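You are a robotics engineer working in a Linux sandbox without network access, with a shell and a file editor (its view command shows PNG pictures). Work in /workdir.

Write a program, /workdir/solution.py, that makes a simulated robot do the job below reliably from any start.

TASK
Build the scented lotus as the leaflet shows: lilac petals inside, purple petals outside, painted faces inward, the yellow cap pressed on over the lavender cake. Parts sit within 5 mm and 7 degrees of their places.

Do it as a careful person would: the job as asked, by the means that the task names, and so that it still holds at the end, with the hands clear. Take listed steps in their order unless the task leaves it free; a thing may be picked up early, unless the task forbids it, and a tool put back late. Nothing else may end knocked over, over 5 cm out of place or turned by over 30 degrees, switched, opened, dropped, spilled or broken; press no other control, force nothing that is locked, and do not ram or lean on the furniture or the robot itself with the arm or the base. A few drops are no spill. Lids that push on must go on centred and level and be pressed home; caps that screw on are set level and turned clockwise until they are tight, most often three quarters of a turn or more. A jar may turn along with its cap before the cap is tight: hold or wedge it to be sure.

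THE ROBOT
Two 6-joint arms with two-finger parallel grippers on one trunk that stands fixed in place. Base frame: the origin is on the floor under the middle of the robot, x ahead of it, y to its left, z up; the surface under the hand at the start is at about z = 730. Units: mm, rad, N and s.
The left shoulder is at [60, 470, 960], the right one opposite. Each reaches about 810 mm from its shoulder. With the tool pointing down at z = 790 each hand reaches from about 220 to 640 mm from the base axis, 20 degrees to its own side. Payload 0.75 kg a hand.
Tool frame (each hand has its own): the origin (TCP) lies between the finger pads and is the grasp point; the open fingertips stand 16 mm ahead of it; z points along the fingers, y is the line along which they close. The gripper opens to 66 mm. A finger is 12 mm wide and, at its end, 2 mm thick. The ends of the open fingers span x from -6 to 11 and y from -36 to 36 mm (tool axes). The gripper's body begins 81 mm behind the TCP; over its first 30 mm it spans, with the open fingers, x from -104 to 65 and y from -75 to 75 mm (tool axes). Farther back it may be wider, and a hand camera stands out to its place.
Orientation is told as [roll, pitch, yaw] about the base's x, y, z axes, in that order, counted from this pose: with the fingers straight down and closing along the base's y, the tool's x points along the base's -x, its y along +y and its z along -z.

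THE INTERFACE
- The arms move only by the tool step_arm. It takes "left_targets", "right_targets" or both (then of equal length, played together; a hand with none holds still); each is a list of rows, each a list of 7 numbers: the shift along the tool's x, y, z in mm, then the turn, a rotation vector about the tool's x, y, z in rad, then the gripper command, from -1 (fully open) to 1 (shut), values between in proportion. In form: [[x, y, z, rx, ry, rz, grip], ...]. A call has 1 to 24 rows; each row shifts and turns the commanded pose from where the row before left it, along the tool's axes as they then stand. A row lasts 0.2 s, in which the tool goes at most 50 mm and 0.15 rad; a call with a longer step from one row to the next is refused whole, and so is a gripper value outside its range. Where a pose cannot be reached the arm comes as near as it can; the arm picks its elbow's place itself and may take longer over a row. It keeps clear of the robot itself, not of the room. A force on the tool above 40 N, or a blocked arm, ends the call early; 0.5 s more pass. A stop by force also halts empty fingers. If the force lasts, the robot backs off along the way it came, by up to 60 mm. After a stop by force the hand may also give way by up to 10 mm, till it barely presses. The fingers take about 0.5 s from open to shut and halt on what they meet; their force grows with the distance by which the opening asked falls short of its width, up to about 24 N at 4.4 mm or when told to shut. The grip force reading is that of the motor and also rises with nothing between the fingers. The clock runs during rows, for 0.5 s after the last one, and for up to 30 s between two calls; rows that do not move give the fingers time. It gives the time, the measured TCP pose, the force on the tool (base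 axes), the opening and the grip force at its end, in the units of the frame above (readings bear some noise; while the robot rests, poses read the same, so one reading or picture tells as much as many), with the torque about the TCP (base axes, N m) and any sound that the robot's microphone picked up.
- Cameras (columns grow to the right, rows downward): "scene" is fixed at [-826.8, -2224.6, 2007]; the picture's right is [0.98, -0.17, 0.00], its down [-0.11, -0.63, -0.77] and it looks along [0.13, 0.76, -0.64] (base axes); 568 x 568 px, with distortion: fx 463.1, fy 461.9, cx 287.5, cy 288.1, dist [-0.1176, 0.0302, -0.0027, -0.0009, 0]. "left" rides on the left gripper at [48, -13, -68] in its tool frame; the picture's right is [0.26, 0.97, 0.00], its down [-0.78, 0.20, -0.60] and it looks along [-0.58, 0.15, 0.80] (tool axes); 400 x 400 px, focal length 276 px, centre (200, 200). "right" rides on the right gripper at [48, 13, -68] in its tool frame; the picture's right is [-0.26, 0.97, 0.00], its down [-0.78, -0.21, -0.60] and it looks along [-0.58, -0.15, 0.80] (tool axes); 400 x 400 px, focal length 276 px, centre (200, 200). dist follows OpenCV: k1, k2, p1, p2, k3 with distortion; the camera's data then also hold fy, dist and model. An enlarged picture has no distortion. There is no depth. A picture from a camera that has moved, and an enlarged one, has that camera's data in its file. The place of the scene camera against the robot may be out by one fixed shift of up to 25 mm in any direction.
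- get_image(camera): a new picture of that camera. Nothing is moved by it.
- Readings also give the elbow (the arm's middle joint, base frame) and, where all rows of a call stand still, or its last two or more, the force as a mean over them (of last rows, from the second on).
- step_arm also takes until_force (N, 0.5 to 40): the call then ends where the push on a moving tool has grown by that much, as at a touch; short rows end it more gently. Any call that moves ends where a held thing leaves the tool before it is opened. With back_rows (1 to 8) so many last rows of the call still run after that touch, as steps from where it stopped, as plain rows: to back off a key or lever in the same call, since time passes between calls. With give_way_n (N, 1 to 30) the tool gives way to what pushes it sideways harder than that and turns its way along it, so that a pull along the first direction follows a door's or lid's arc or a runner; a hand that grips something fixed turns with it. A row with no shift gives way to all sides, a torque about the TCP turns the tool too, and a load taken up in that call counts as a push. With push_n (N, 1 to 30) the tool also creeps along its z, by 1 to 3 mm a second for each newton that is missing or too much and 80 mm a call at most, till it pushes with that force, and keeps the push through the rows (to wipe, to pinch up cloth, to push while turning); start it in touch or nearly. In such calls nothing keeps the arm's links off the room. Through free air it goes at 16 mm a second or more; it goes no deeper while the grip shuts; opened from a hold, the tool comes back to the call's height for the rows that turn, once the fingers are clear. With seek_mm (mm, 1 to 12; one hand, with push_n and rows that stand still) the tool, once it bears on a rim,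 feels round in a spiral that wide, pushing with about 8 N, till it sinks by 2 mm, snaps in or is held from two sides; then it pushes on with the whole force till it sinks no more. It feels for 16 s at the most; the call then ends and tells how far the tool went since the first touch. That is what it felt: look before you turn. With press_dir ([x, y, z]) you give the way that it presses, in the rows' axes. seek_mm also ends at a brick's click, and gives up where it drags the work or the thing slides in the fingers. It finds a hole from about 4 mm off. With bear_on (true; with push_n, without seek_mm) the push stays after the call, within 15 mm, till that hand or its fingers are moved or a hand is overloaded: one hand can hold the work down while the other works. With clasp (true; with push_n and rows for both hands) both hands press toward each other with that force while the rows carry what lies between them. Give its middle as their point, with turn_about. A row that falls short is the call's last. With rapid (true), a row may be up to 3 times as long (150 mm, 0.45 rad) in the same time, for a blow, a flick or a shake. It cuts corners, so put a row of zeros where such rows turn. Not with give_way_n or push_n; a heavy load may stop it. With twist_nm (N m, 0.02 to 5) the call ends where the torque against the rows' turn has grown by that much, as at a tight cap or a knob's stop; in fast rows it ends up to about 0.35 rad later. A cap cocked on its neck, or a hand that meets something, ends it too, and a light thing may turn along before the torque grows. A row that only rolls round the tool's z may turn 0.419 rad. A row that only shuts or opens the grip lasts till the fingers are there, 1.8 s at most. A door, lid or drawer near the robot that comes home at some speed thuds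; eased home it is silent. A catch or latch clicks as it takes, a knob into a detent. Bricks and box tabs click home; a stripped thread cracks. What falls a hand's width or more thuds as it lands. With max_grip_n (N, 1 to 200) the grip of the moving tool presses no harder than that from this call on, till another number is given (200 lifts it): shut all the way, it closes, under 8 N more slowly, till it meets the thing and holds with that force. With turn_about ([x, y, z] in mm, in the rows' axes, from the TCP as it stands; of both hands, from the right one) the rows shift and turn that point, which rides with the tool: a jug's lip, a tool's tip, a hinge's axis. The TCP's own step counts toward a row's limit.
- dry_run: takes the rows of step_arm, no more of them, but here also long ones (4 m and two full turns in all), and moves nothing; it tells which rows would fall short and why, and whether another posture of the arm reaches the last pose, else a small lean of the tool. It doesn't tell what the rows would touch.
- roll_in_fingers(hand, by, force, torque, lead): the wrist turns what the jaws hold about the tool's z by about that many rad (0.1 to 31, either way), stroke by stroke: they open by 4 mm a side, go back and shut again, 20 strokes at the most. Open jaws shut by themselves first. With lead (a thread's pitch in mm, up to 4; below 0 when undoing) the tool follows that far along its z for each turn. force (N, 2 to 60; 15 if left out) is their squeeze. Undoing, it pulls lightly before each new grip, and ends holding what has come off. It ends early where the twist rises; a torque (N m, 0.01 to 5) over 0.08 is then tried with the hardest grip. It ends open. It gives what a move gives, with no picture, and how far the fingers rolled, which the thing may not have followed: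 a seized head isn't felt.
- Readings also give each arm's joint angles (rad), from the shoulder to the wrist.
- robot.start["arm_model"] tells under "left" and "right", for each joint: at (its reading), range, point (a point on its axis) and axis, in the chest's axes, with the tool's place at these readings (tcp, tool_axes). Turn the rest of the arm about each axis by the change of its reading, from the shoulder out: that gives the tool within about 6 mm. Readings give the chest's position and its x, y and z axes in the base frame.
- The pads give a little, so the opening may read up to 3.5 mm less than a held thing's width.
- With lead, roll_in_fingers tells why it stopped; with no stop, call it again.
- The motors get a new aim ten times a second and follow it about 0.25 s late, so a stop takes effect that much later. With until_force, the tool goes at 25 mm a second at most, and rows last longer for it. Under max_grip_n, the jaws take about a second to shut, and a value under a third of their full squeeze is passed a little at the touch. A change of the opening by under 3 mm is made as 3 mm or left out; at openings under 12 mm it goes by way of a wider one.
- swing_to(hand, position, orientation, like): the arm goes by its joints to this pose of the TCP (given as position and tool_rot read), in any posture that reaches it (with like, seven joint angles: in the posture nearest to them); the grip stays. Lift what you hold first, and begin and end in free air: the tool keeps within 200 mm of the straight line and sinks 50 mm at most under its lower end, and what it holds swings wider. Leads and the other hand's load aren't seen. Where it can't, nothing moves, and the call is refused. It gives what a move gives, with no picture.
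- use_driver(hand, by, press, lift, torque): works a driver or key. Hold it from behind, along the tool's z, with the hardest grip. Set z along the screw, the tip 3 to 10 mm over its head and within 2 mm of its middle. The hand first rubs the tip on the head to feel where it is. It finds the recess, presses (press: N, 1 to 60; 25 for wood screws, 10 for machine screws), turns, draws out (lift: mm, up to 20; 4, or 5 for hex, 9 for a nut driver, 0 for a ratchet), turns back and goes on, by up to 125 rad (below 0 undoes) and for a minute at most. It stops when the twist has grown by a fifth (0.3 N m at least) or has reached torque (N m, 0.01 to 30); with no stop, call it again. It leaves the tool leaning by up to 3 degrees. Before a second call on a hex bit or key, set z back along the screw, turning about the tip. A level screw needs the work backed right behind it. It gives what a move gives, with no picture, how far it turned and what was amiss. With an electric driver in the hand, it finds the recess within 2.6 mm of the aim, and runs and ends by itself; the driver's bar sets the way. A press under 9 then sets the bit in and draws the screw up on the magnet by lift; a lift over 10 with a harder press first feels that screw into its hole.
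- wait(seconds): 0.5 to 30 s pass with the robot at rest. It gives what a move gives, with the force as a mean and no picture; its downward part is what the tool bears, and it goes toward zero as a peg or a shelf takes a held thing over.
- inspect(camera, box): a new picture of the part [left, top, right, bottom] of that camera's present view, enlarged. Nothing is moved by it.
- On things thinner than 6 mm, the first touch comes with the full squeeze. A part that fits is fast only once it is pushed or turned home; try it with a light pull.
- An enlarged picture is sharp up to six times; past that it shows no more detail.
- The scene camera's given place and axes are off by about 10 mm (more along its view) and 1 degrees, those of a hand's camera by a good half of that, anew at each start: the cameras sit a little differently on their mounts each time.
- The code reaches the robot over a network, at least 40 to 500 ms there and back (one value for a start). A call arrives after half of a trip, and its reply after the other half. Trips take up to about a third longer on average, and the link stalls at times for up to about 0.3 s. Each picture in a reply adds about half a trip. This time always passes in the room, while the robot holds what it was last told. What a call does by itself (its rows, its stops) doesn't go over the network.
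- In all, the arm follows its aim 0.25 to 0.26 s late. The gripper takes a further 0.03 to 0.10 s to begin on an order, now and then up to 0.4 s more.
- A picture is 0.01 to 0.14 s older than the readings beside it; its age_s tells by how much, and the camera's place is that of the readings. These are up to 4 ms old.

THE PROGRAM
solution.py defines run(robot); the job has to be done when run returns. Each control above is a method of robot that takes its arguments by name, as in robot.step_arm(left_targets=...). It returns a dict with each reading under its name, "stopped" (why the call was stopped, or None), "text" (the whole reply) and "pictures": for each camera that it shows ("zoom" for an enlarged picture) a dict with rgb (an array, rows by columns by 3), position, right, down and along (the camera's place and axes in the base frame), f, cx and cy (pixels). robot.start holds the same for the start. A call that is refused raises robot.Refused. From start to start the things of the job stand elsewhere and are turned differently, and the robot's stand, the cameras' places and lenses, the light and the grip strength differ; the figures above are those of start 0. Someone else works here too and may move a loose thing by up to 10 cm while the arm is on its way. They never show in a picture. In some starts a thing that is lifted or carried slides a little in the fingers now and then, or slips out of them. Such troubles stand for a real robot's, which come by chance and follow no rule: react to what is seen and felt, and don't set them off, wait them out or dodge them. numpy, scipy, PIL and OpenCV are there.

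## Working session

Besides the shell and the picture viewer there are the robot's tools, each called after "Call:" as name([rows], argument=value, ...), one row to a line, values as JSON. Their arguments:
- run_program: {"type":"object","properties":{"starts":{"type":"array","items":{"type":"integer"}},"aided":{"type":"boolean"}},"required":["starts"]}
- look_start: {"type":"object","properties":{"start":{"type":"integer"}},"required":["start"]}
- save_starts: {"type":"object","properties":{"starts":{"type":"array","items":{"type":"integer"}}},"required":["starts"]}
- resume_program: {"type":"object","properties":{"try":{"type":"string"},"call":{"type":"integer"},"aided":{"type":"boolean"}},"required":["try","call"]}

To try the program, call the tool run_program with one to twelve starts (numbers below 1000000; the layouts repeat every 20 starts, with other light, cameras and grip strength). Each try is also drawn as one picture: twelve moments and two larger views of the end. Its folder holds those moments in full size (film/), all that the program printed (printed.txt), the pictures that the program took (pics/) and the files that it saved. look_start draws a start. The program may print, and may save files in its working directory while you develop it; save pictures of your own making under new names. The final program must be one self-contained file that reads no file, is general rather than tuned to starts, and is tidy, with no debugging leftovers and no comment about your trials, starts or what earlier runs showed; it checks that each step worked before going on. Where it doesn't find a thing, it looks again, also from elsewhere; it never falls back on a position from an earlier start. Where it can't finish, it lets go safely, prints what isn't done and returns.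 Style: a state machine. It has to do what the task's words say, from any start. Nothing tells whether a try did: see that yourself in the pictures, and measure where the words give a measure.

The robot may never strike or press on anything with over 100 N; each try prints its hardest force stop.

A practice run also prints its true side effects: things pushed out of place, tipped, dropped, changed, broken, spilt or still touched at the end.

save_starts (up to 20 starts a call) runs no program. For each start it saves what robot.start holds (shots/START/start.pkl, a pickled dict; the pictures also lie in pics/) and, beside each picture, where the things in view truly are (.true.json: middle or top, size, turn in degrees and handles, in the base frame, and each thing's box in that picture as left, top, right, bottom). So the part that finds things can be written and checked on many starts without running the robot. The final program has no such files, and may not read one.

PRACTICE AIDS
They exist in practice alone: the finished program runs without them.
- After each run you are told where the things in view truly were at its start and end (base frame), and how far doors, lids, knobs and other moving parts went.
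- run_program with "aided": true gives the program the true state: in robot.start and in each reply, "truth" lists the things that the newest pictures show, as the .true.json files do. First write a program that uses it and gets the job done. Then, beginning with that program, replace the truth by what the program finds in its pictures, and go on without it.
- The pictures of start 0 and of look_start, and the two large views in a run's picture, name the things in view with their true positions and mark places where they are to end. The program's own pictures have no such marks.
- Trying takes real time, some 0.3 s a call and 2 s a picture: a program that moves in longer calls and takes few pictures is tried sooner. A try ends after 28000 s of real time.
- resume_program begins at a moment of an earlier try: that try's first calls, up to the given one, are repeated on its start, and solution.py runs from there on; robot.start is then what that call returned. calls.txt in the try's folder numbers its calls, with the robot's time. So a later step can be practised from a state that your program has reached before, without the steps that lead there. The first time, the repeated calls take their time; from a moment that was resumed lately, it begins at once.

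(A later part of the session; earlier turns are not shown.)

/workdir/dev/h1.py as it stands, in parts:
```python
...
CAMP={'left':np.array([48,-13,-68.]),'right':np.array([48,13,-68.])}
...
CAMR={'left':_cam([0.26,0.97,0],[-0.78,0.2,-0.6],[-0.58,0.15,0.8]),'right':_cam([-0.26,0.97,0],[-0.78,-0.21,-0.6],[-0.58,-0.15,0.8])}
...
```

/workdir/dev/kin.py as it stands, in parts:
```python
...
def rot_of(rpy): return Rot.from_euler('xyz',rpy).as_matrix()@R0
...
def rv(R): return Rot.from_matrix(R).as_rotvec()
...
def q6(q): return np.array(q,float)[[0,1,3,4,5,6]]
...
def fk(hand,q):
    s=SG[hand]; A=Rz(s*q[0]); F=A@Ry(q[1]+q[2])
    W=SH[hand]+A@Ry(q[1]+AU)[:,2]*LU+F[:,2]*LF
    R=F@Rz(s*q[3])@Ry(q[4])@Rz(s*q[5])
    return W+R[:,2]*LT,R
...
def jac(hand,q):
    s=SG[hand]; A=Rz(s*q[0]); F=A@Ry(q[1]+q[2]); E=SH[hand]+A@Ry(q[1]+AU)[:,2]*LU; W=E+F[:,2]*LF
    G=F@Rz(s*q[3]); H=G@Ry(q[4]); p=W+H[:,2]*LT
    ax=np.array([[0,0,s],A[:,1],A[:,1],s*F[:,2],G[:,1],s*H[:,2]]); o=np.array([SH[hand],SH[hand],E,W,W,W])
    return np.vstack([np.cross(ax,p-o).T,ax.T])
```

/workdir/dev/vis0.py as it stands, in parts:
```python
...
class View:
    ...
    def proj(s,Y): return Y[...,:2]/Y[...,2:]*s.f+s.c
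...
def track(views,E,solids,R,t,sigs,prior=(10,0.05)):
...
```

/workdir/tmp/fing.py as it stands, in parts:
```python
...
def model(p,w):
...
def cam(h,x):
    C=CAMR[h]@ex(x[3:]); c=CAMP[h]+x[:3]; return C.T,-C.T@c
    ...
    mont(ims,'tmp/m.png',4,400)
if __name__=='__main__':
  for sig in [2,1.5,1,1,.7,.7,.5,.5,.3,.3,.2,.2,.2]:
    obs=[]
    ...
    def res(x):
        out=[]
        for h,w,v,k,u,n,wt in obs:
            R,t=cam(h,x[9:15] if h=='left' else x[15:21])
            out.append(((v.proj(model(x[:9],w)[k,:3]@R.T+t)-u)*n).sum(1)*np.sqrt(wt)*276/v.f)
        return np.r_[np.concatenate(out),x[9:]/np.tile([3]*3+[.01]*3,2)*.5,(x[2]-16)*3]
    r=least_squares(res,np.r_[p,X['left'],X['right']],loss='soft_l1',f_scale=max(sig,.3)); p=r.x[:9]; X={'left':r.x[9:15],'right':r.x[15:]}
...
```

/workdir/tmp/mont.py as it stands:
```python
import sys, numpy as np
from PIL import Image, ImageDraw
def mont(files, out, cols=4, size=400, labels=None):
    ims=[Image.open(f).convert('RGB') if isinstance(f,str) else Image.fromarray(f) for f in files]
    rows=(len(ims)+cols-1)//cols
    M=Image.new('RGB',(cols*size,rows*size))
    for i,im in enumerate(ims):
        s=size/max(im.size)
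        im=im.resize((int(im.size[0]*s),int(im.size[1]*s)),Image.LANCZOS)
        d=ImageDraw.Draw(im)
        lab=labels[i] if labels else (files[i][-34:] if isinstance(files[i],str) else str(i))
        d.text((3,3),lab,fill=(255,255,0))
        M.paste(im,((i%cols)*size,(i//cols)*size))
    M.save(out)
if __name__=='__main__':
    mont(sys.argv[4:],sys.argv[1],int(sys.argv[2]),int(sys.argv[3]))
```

View /workdir/tmp/m.png

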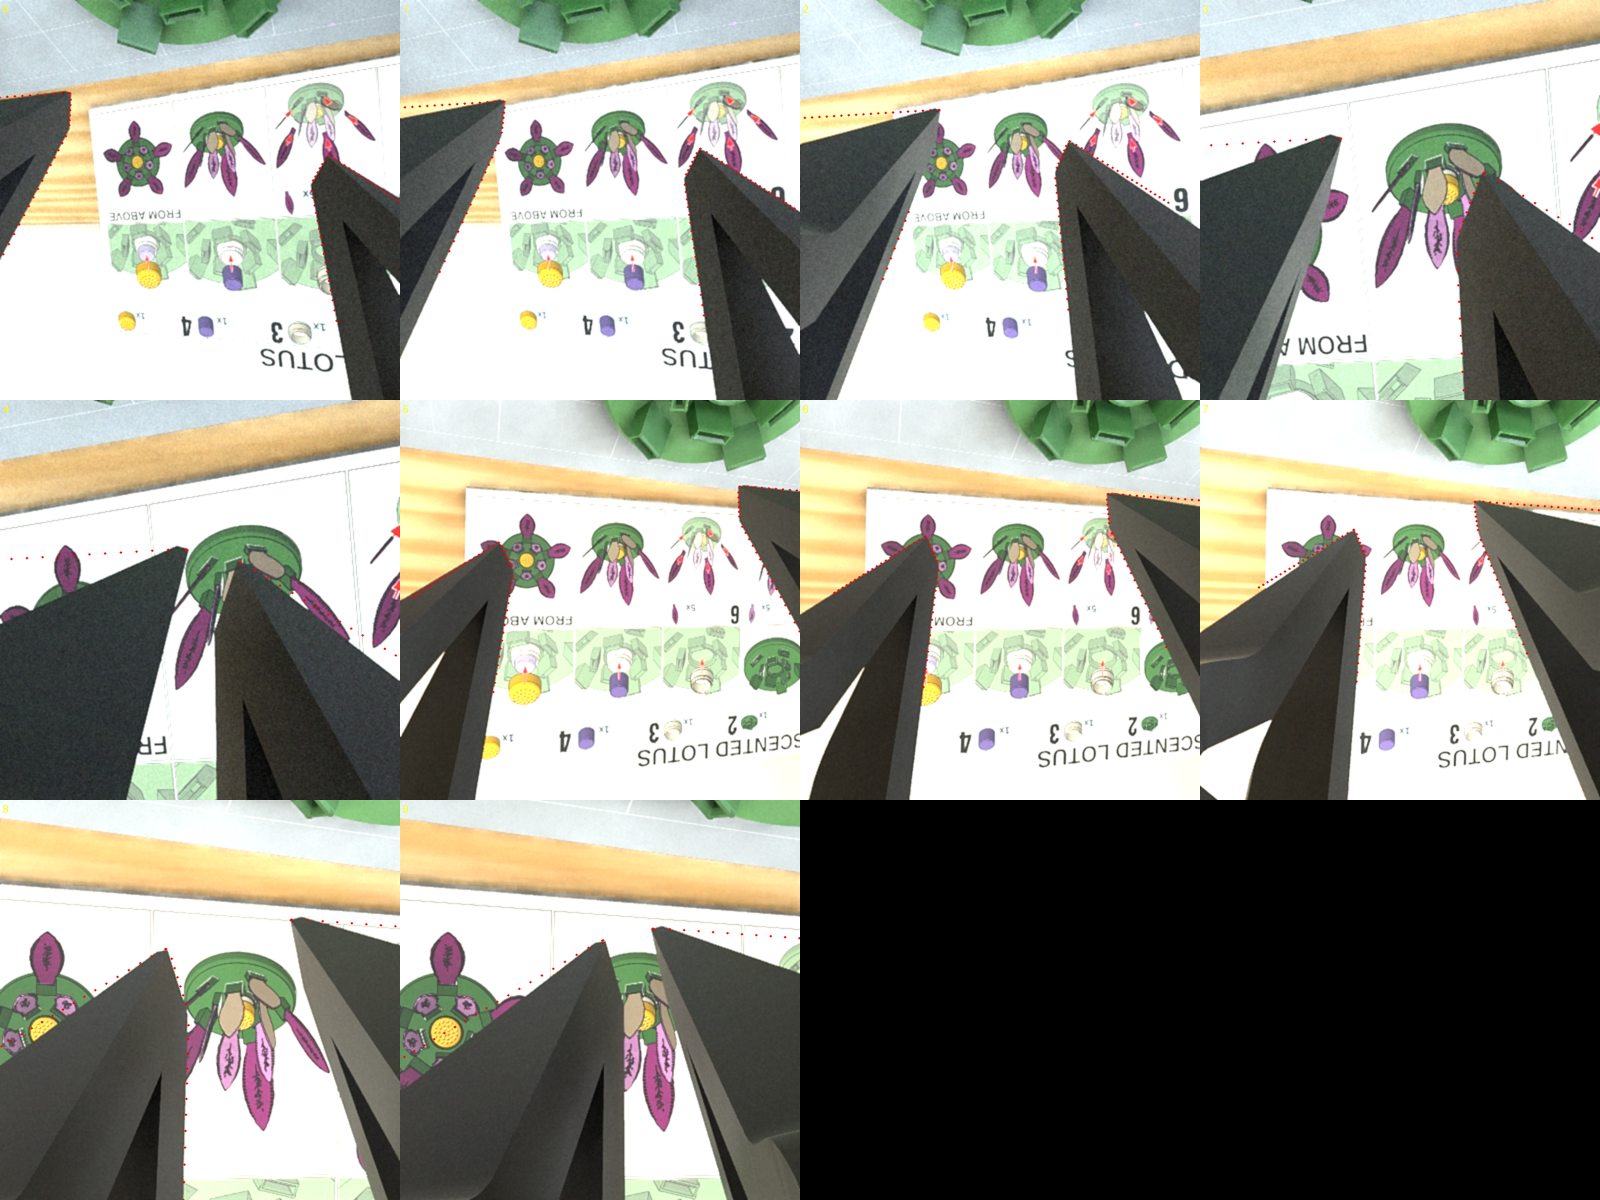

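```bash
cd /workdir; cat > tmp/fing2.py <<'E'
src=open('tmp/fing.py').read()
exec(src.split("if __name__")[0])
X={'left':np.array([-1.13,0.16,2.05,-0.21/57,0.29/57,-0.41/57]),'right':np.array([1.13,-4.49,-6.86,0,-0.32/57,-0.56/57])}
G=[]
for h,w,v in D:
    g=np.hypot(cv2.Sobel(v.im[...,0],cv2.CV_32F,1,0),cv2.Sobel(v.im[...,0],cv2.CV_32F,0,1)); G.append(cv2.GaussianBlur(np.minimum(g,60),(0,0),1.5*v.f/276))
best=[]
for ax in np.arange(0,0.8,0.04):
  for ay in np.arange(0.2,1.0,0.04):
    for cy in (1,1.5,2):
        P=np.array([5.9,cy,16])+np.outer(np.linspace(2,25,15),[ax,ay,-1]); s=0
        for (h,w,v),g in zip(D,G):
            R,t=cam(h,X[h])
            for sg in (1,-1):
                u=v.proj(((P+[0,w/2,0])*[1,sg,1])@R.T+t).astype(np.float32)
                s+=cv2.remap(g,u[None,:,0],u[None,:,1],cv2.INTER_LINEAR).sum()
        best.append((s,ax,ay,cy))
best.sort(reverse=True); print(np.array(best[:6]))
p=np.array([5.9,-.1,16,-4,best[0][3],best[0][1],best[0][2],-0.36,0.1])
exec("if __name__"+src.split("if __name__")[1].replace('[2,1.5,1,1,.7,.7,.5,.5,.3,.3,.2,.2,.2]','[.4,.3,.3,.2,.2,.2]').replace('(x[2]-16)*3]','(x[2]-16)*3,(x[5:7]-p[5:7])*30]'))
E
python3 tmp/fing2.py | tail -12
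```

```text
[[26214.88     0.2      0.44     1.5 ]
 [25953.4      0.2      0.4      2.  ]
 [25884.73     0.2      0.48     1.  ]
 [25853.88     0.16     0.52     1.5 ]
 [25586.07     0.16     0.48     2.  ]
 [25580.19     0.2      0.44     2.  ]]
0.4 0.101 [ 5.82 -0.06 16.   -4.08  1.55  0.19  0.45 -0.35  0.1 ] [-1.16  0.2   1.81 -0.17  0.28 -0.5 ] [ 1.16 -4.59 -7.06  0.06 -0.29 -0.53]
0.3 0.086 [ 5.9  -0.05 16.   -4.    1.55  0.19  0.45 -0.35  0.1 ] [-1.15  0.22  1.73 -0.1   0.28 -0.5 ] [ 1.15 -4.65 -7.11  0.13 -0.27 -0.53]
0.3 0.085 [ 5.9  -0.05 16.   -4.    1.55  0.19  0.45 -0.35  0.1 ] [-1.15  0.23  1.71 -0.1   0.27 -0.5 ] [ 1.15 -4.66 -7.12  0.14 -0.26 -0.53]
0.2 0.087 [ 5.89 -0.04 16.   -4.    1.55  0.19  0.45 -0.35  0.09] [-1.15  0.26  1.68 -0.09  0.25 -0.51] [ 1.15 -4.7  -7.14  0.14 -0.24 -0.53]
0.2 0.086 [ 5.88 -0.04 16.   -4.01  1.56  0.19  0.45 -0.35  0.09] [-1.15  0.26  1.67 -0.09  0.25 -0.51] [ 1.15 -4.7  -7.14  0.14 -0.24 -0.52]
0.2 0.085 [ 5.87 -0.04 16.   -4.02  1.56  0.19  0.45 -0.35  0.09] [-1.15  0.27  1.67 -0.09  0.25 -0.51] [ 1.15 -4.71 -7.15  0.14 -0.24 -0.52]
```

View /workdir/tmp/m.png

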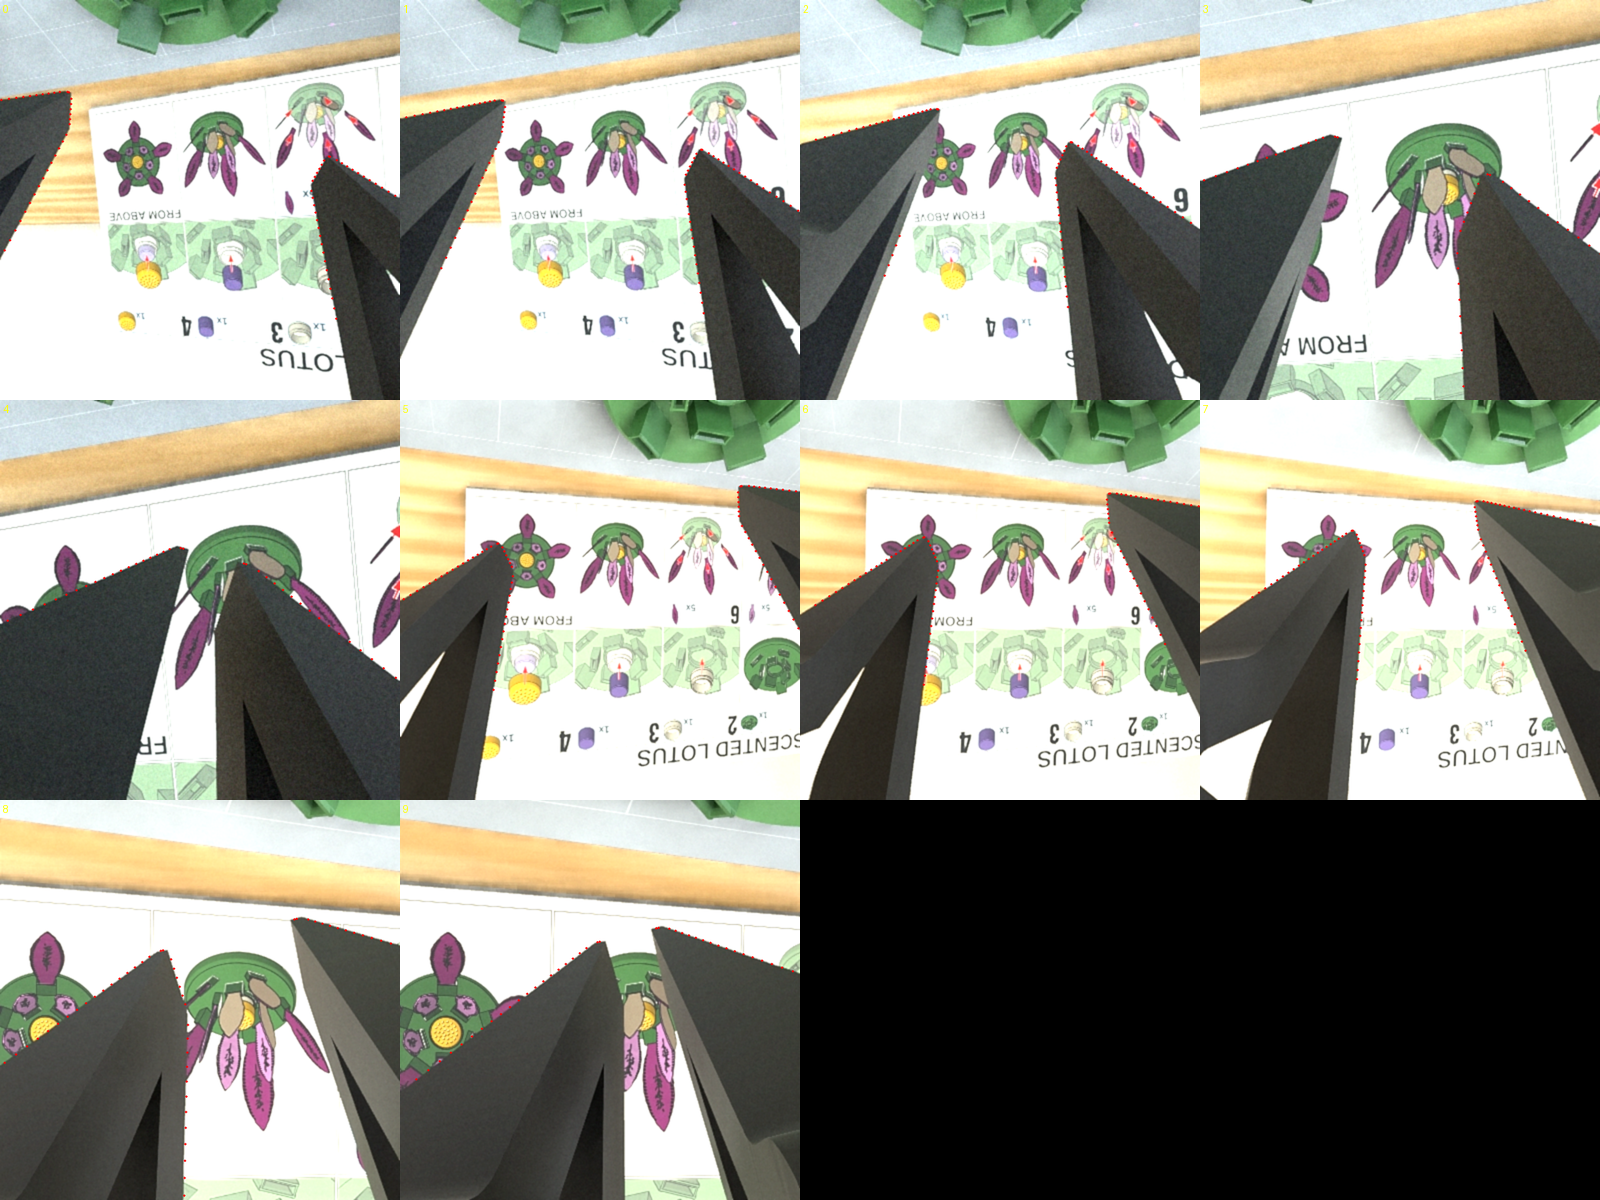

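```bash
cd /workdir; cat > tmp/fing3.py <<'E'
src=open('tmp/fing.py').read()
exec(src.split("if __name__")[0])
p=np.array([5.87,-0.04,16,-4.02,1.56,0.19,0.45,-0.35,0.093])
def fit(v,h,w):
    E=model(p,w); R,t=cam(h,np.zeros(6))
    # coarse: darkness contrast over a grid of shifts
    g=cv2.GaussianBlur(np.log(v.im[...,0]+15),(0,0),1.0)
    s=np.array(np.meshgrid(np.arange(-12,12.1,1),np.arange(-12,12.1,1),np.arange(-14,14.1,2))).reshape(3,-1).T
    Y=E[:,:3]@R.T+t; u=v.proj(Y); tg=v.proj(Y+.3*E[:,3:6]@R.T)-u; n=np.c_[-tg[:,1],tg[:,0]]/np.linalg.norm(tg,axis=1)[:,None]
    n*=np.sign(((v.proj(Y+.3*E[:,12:15]@R.T)-u)*n).sum(1))[:,None]
    U=v.proj(Y[None]+s[:,None]).astype(np.float32); n=n.astype(np.float32)
    f=lambda m: cv2.remap(g,m[...,0],m[...,1],cv2.INTER_LINEAR,borderMode=cv2.BORDER_REPLICATE)
    sc=np.clip(f(U+3*n)-f(U-3*n),-.3,.5).mean(1); t=t+s[sc.argmax()]
    E=E.copy(); E[:,6:9]=-R.T@t-E[:,:3]; E[:,15]=0
    R,t,q=track([v],E,[],R,t,[1,.7,.5,.3,.2,.2],prior=(6,0.012))
    return R,t,q,sc.max()
out=[];ims=[]
for s in range(20):
    S=pickle.load(open(f'shots/{s}/start.pkl','rb'))
    for h in ('left','right'):
        v=View(S['pictures'][h]); R,t,q,sc=fit(v,h,S[h+'_grip_width'])
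        x=np.r_[-R.T@t-CAMP[h],rv(R.T@CAMR[h].T)*57.3]; out.append(x); print(s,h,x,round(q,2),round(sc,2))
out=np.array(out); print(out[::2].mean(0),out[1::2].mean(0),out.std(0))
E
python3 tmp/fing3.py
```

```text
[('left', 65.9), ('left', 65.9), ('left', 50.0), ('left', 50.0), ('left', 33.1), ('left', 33.1), ('left', 16.9), ('left', 16.9), ('left', 6.1), ('left', 6.1), ('left', 0.0), ('left', 0.0), ('right', 65.9), ('right', 65.9), ('right', 50.0), ('right', 50.0), ('right', 33.1), ('right', 33.1), ('right', 15.8), ('right', 15.8), ('right', 6.1), ('right', 6.1), ('right', 0.0), ('right', 0.0)]
0 left [-1.36  0.44  1.54  0.15  0.01 -0.5 ] 0.83 0.43
0 right [ 1.12 -4.78 -7.08  0.38  0.23 -0.28] 0.85 0.43
1 left [-2.72  3.71 -5.64  0.11  0.11 -0.5 ] 0.86 0.48
1 right [ 4.66 -0.04 -6.69 -0.23  0.22  0.57] 0.81 0.4
2 left [ 0.73  7.04 -3.13  0.12  0.51  0.03] 0.86 0.49
2 right [  4.31  -3.12 -12.22  -0.     0.53  -0.4 ] 0.84 0.39
3 left [ 0.86 -2.64 -8.97  0.41  0.52 -0.12] 0.86 0.45
3 right [-1.27 -2.52  0.47  0.49  0.3  -0.71] 0.81 0.35
4 left [-9.5  -1.16  4.08  0.06  0.06 -0.14] 0.85 0.43
4 right [-7.88  1.   -1.28  0.21  0.48 -0.6 ] 0.8 0.31
5 left [ 2.81  0.22  0.52 -0.16  0.55 -0.1 ] 0.82 0.42
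5 right [-5.64 -1.56 -1.56  0.   -0.1   0.12] 0.8 0.3
6 left [-7.15 -0.81 -2.32 -0.2   0.34 -0.26] 0.86 0.49
6 right [-12.44   1.6    2.12  -0.2    0.11   0.22] 0.86 0.45
7 left [-8.12  2.21  8.2   0.44 -0.23 -0.53] 0.85 0.4
7 right [ 3.61 -5.19 -1.89 -0.08  0.53 -0.16] 0.83 0.37
8 left [-3.02  7.65 10.08 -0.08 -0.03 -0.64] 0.86 0.42
8 right [-6.15  0.46 -3.76  0.04  0.35 -0.34] 0.84 0.35
9 left [-1.32 -0.78  2.05  0.41  0.59 -0.41] 0.86 0.48
9 right [-6.29  3.44 -6.19 -0.04  0.63  0.14] 0.85 0.42
10 left [ 7.48 -2.84 -8.66  0.28  0.27 -0.32] 0.86 0.5
10 right [ 1.75  2.52 -1.44  0.09  0.15 -0.27] 0.79 0.34
11 left [-6.07 -1.09  4.98  0.45  0.35 -0.19] 0.84 0.42
11 right [-13.77  -1.15  12.19   0.01  -0.03   0.19] 0.82 0.28
12 left [-2.82  0.63  3.76  0.11  0.39 -0.48] 0.86 0.45
12 right [-6.09 -2.34  4.25 -0.45  0.03 -0.31] 0.85 0.43
13 left [-0.1   0.02 -4.58  0.23  0.2  -0.24] 0.85 0.41
13 right [-7.83 -0.34  5.95 -0.11  0.1  -0.17] 0.82 0.38
14 left [-5.5   1.73  1.52  0.49  0.43 -0.48] 0.86 0.46
14 right [-8.83  6.37 -2.03  0.06  0.41 -0.45] 0.86 0.42
15 left [-1.95  2.84  0.87 -0.16  0.27  0.35] 0.85 0.43
15 right [-1.98 -2.46 -8.07  0.07  0.01  0.05] 0.81 0.36
16 left [-3.03  1.63  1.59  0.37  0.09 -0.19] 0.8 0.37
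16 right [-8.44 -2.62  1.27  0.52  0.61 -1.49] 0.85 0.32
17 left [-9.23  5.87  4.52 -0.1   0.07 -0.12] 0.83 0.42
17 right [-2.71  2.36  0.11  0.1   0.47 -0.24] 0.8 0.37
18 left [ 0.76 -3.06 -5.48 -0.39  0.59 -0.06] 0.86 0.5
18 right [-3.6  -2.87  1.14 -0.13  0.19 -0.06] 0.82 0.39
19 left [-4.83 -2.02  2.39 -0.12  0.35 -0.17] 0.84 0.4
19 right [ 2.09  6.15  1.68  0.17  0.39 -0.25] 0.82 0.34
[-2.7   0.98  0.37  0.12  0.27 -0.25] [-3.77 -0.25 -1.15  0.05  0.28 -0.22] [4.8  3.18 5.24 0.24 0.22 0.34]
```

```bash
cd /workdir; cat > tmp/t.py <<'E'
import pickle,numpy as np,sys,cv2
sys.path.insert(0,'dev')
from kin import *
from vis0 import *
np.set_printoptions(precision=2,suppress=True,linewidth=200)
L=pickle.load(open('runs/007_start0/log.pkl','rb'))
last=None;ref={}
for tag,r in L:
    if 'left_position' in r: last=r
    if tag=='img':
        h=list(r['pictures'])[0]; P=r['pictures'][h]; v=View(P); q=q6(last[h+'_joint angles'])
        p,R=fk(h,q); Rr=rot_of(last[h+'_tool_rot'])
        if h not in ref: ref[h]=(v,q,Rr)
        v0,q0,Rr0=ref[h]
        x0=100 if h=='left' else 200
        a=v0.im[0:95,x0:x0+200,0].copy(); b=v.im[0:95,x0:x0+200,0].copy()
        W=np.eye(2,3,dtype=np.float32); _,W=cv2.findTransformECC(a,b,W,cv2.MOTION_EUCLIDEAN)
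        c=np.array([100,48,1.]); sh=W@c-c[:2]
        d=v0.C@np.array([(x0+100-200)/276,(48-200)/276,1]); X=v0.pos+d*(765-v0.pos[2])/d[2]
        pr=v.proj((X-v.pos)@v.C)-v0.proj((X-v0.pos)@v0.C)
        print(h,'dq',(q-q0)*1e3,'img',sh,round(W[1,0]*1e3,1),'pred',pr,'dcam',rv(v0.C.T@v.C)*1e3,'fk-read',p-last[h+'_position'],rv(R@Rr.T)*1e3)
E
python3 tmp/t.py
```

```text
left dq [0. 0. 0. 0. 0. 0.] img [-0.  0.] 0.0 pred [0. 0.] dcam [0. 0. 0.] fk-read [-0.04 -0.31  0.03] [-1.48 -0.01 -1.42]
left dq [ 0.  0.  3. -2. -7.  0.] img [ 1.34 -0.92] 0.6 pred [ 1.78 -1.56] dcam [-3.92 -3.1  -0.95] fk-read [0.07 0.19 0.43] [ 0.61 -0.19 -0.49]
left dq [  0.   1.   3.   5.  -7. -12.] img [2.85 1.05] -4.8 pred [2.88 0.78] dcam [ 0.12 -9.82  2.89] fk-read [0.24 0.05 0.19] [ 0.06  0.48 -0.33]
left dq [  0.   1.   5.   2. -12.  -8.] img [ 2.49 -0.37] -3.7 pred [ 2.53 -1.16] dcam [-3.86 -9.46  3.2 ] fk-read [ 0.15 -0.04 -0.07] [0.02 0.92 1.47]
left dq [  0.   1.   5.   3. -10.  -8.] img [2.59 0.51] -3.8 pred [ 2.54 -0.25] dcam [-2.52 -9.01  2.5 ] fk-read [0.03 0.18 0.24] [-0.03  1.1   0.14]
left dq [ 0.  1.  5.  5. -8. -8.] img [2.37 1.95] -2.4 pred [2.57 1.42] dcam [ 0.3  -7.95  1.95] fk-read [-0.01  0.1   0.33] [ 0.85  1.12 -0.05]
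right dq [0. 0. 0. 0. 0. 0.] img [-0.  0.] 0.0 pred [0. 0.] dcam [0. 0. 0.] fk-read [ 0.39 -0.24 -0.22] [-0.07  0.25  0.48]
right dq [ 0.  0.  2.  0. -1.  0.] img [0.78 0.95] 2.6 pred [0.69 1.47] dcam [ 1.03 -0.61 -1.7 ] fk-read [ 0.24 -0.09 -0.08] [ 0.47  0.52 -0.89]
right dq [ 0.  0.  2. -2. -1.  0.] img [1.29 1.43] 4.7 pred [1.14 2.03] dcam [ 1.51 -0.94 -2.79] fk-read [ 0.48 -0.07  0.38] [-0.79 -0.92 -0.32]
right dq [ 0.  0.  4. -2.  0.  0.] img [1.69 1.83] 5.4 pred [1.67 2.2 ] dcam [ 1.67 -1.42 -3.52] fk-read [-0.07 -0.73 -0.13] [-1.5   1.86 -0.65]
right dq [ 0.  2.  4. -3.  0.  0.] img [2.19 2.21] 6.4 pred [2.18 2.49] dcam [ 1.9  -1.76 -4.63] fk-read [ 0.05 -0.73 -0.86] [-1.09  1.58  0.5 ]
right dq [ 0.  2.  5. -3. -5.  0.] img [1.62 1.45] 6.7 pred [1.55 1.81] dcam [-0.46  0.14 -3.15] fk-read [ 0.17 -0.45 -0.44] [-1.    0.99 -0.37]
```

```bash
cd /workdir; df -h . | tail -1; cat > tmp/t.py <<'E'
import pickle,numpy as np,sys,cv2
sys.path.insert(0,'dev')
from kin import *
np.set_printoptions(precision=2,suppress=True,linewidth=200)
L=pickle.load(open('runs/007_start0/log.pkl','rb'))
T=pickle.load(open('runs/007_start0/trace.pkl','rb'))
for h,tr in zip(('left','right'),T):
    A=[];B=[]
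    k=0
    for q0,goal,q,qc,side,e in tr[1:-1]:
        while not(h+'_joint angles' in L[k][1] and np.allclose(q6(L[k][1][h+'_joint angles']),q)): k+=1
        r=L[k][1]; J=jac(h,q); tau=J[:3].T@np.array(r[h+'_wrist_force'])/1000+J[3:].T@np.array(r[h+'_torque'])
        A.append(qc-q);B.append(tau)
    A=np.array(A);B=np.array(B); K=[]
    for j in range(6):
        c=np.polyfit(A[:,j],B[:,j],1); K.append(-c[0]); print(h,j,c,'res',np.std(B[:,j]-np.polyval(c,A[:,j])).round(3),'sd',B[:,j].std().round(3), B[:,j].min().round(2),B[:,j].max().round(2))
    C=J[:3]@np.diag(1/np.abs(K))@J[:3].T/1000; print('compliance mm/N',C)
print(L[5][1]['text'])
E
python3 tmp/t.py; head -20 runs/007_start0/calls.txt | cut -c1-200
```

```text
/dev/vda        252G  1.6G   80G   2% /
left 0 [-41.35   0.02] res 0.295 sd 0.309 -0.61 0.68
left 1 [-25.2  -0.3] res 0.95 sd 1.059 -1.82 2.74
left 2 [-238.28   -1.08] res 1.01 sd 1.964 -2.61 2.97
left 3 [-8.82 -0.01] res 0.113 sd 0.119 -0.25 0.25
left 4 [28.63 -0.1 ] res 1.17 sd 1.173 -1.73 1.68
left 5 [-0.03  0.  ] res 0.031 sd 0.031 -0.05 0.08
compliance mm/N [[ 5.53  3.84  1.12]
 [ 3.84  5.22 -0.65]
 [ 1.12 -0.65 11.64]]
right 0 [-10.93   0.02] res 0.266 sd 0.266 -0.48 0.58
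right 1 [-23.83  -0.37] res 0.939 sd 1.025 -1.82 2.22
right 2 [-212.7    -1.24] res 1.015 sd 2.026 -3.06 3.05
right 3 [-0.72  0.  ] res 0.121 sd 0.121 -0.2 0.21
right 4 [-4.41 -0.25] res 1.232 sd 1.232 -1.91 1.98
right 5 [-0.37  0.01] res 0.032 sd 0.032 -0.06 0.1
compliance mm/N [[ 36.31 -24.94   6.62]
 [-24.94  29.89  -0.49]
 [  6.62  -0.49  14.88]]
1.33 times; it has an f, cx and cy of its own
1 0.8 s swing_to
2 3.6 s step_arm
3 5.0 s step_arm
4 5.1 s get_image
5 5.3 s inspect
6 7.0 s step_arm
7 7.1 s get_image
8 7.2 s inspect
9 8.9 s step_arm
10 9.0 s get_image
11 9.2 s inspect
12 10.9 s step_arm
13 11.0 s get_image
14 11.2 s inspect
15 12.8 s step_arm
16 12.9 s get_image
17 13.1 s inspect
18 14.8 s step_arm
19 14.9 s get_image
20 15.0 s inspect
```

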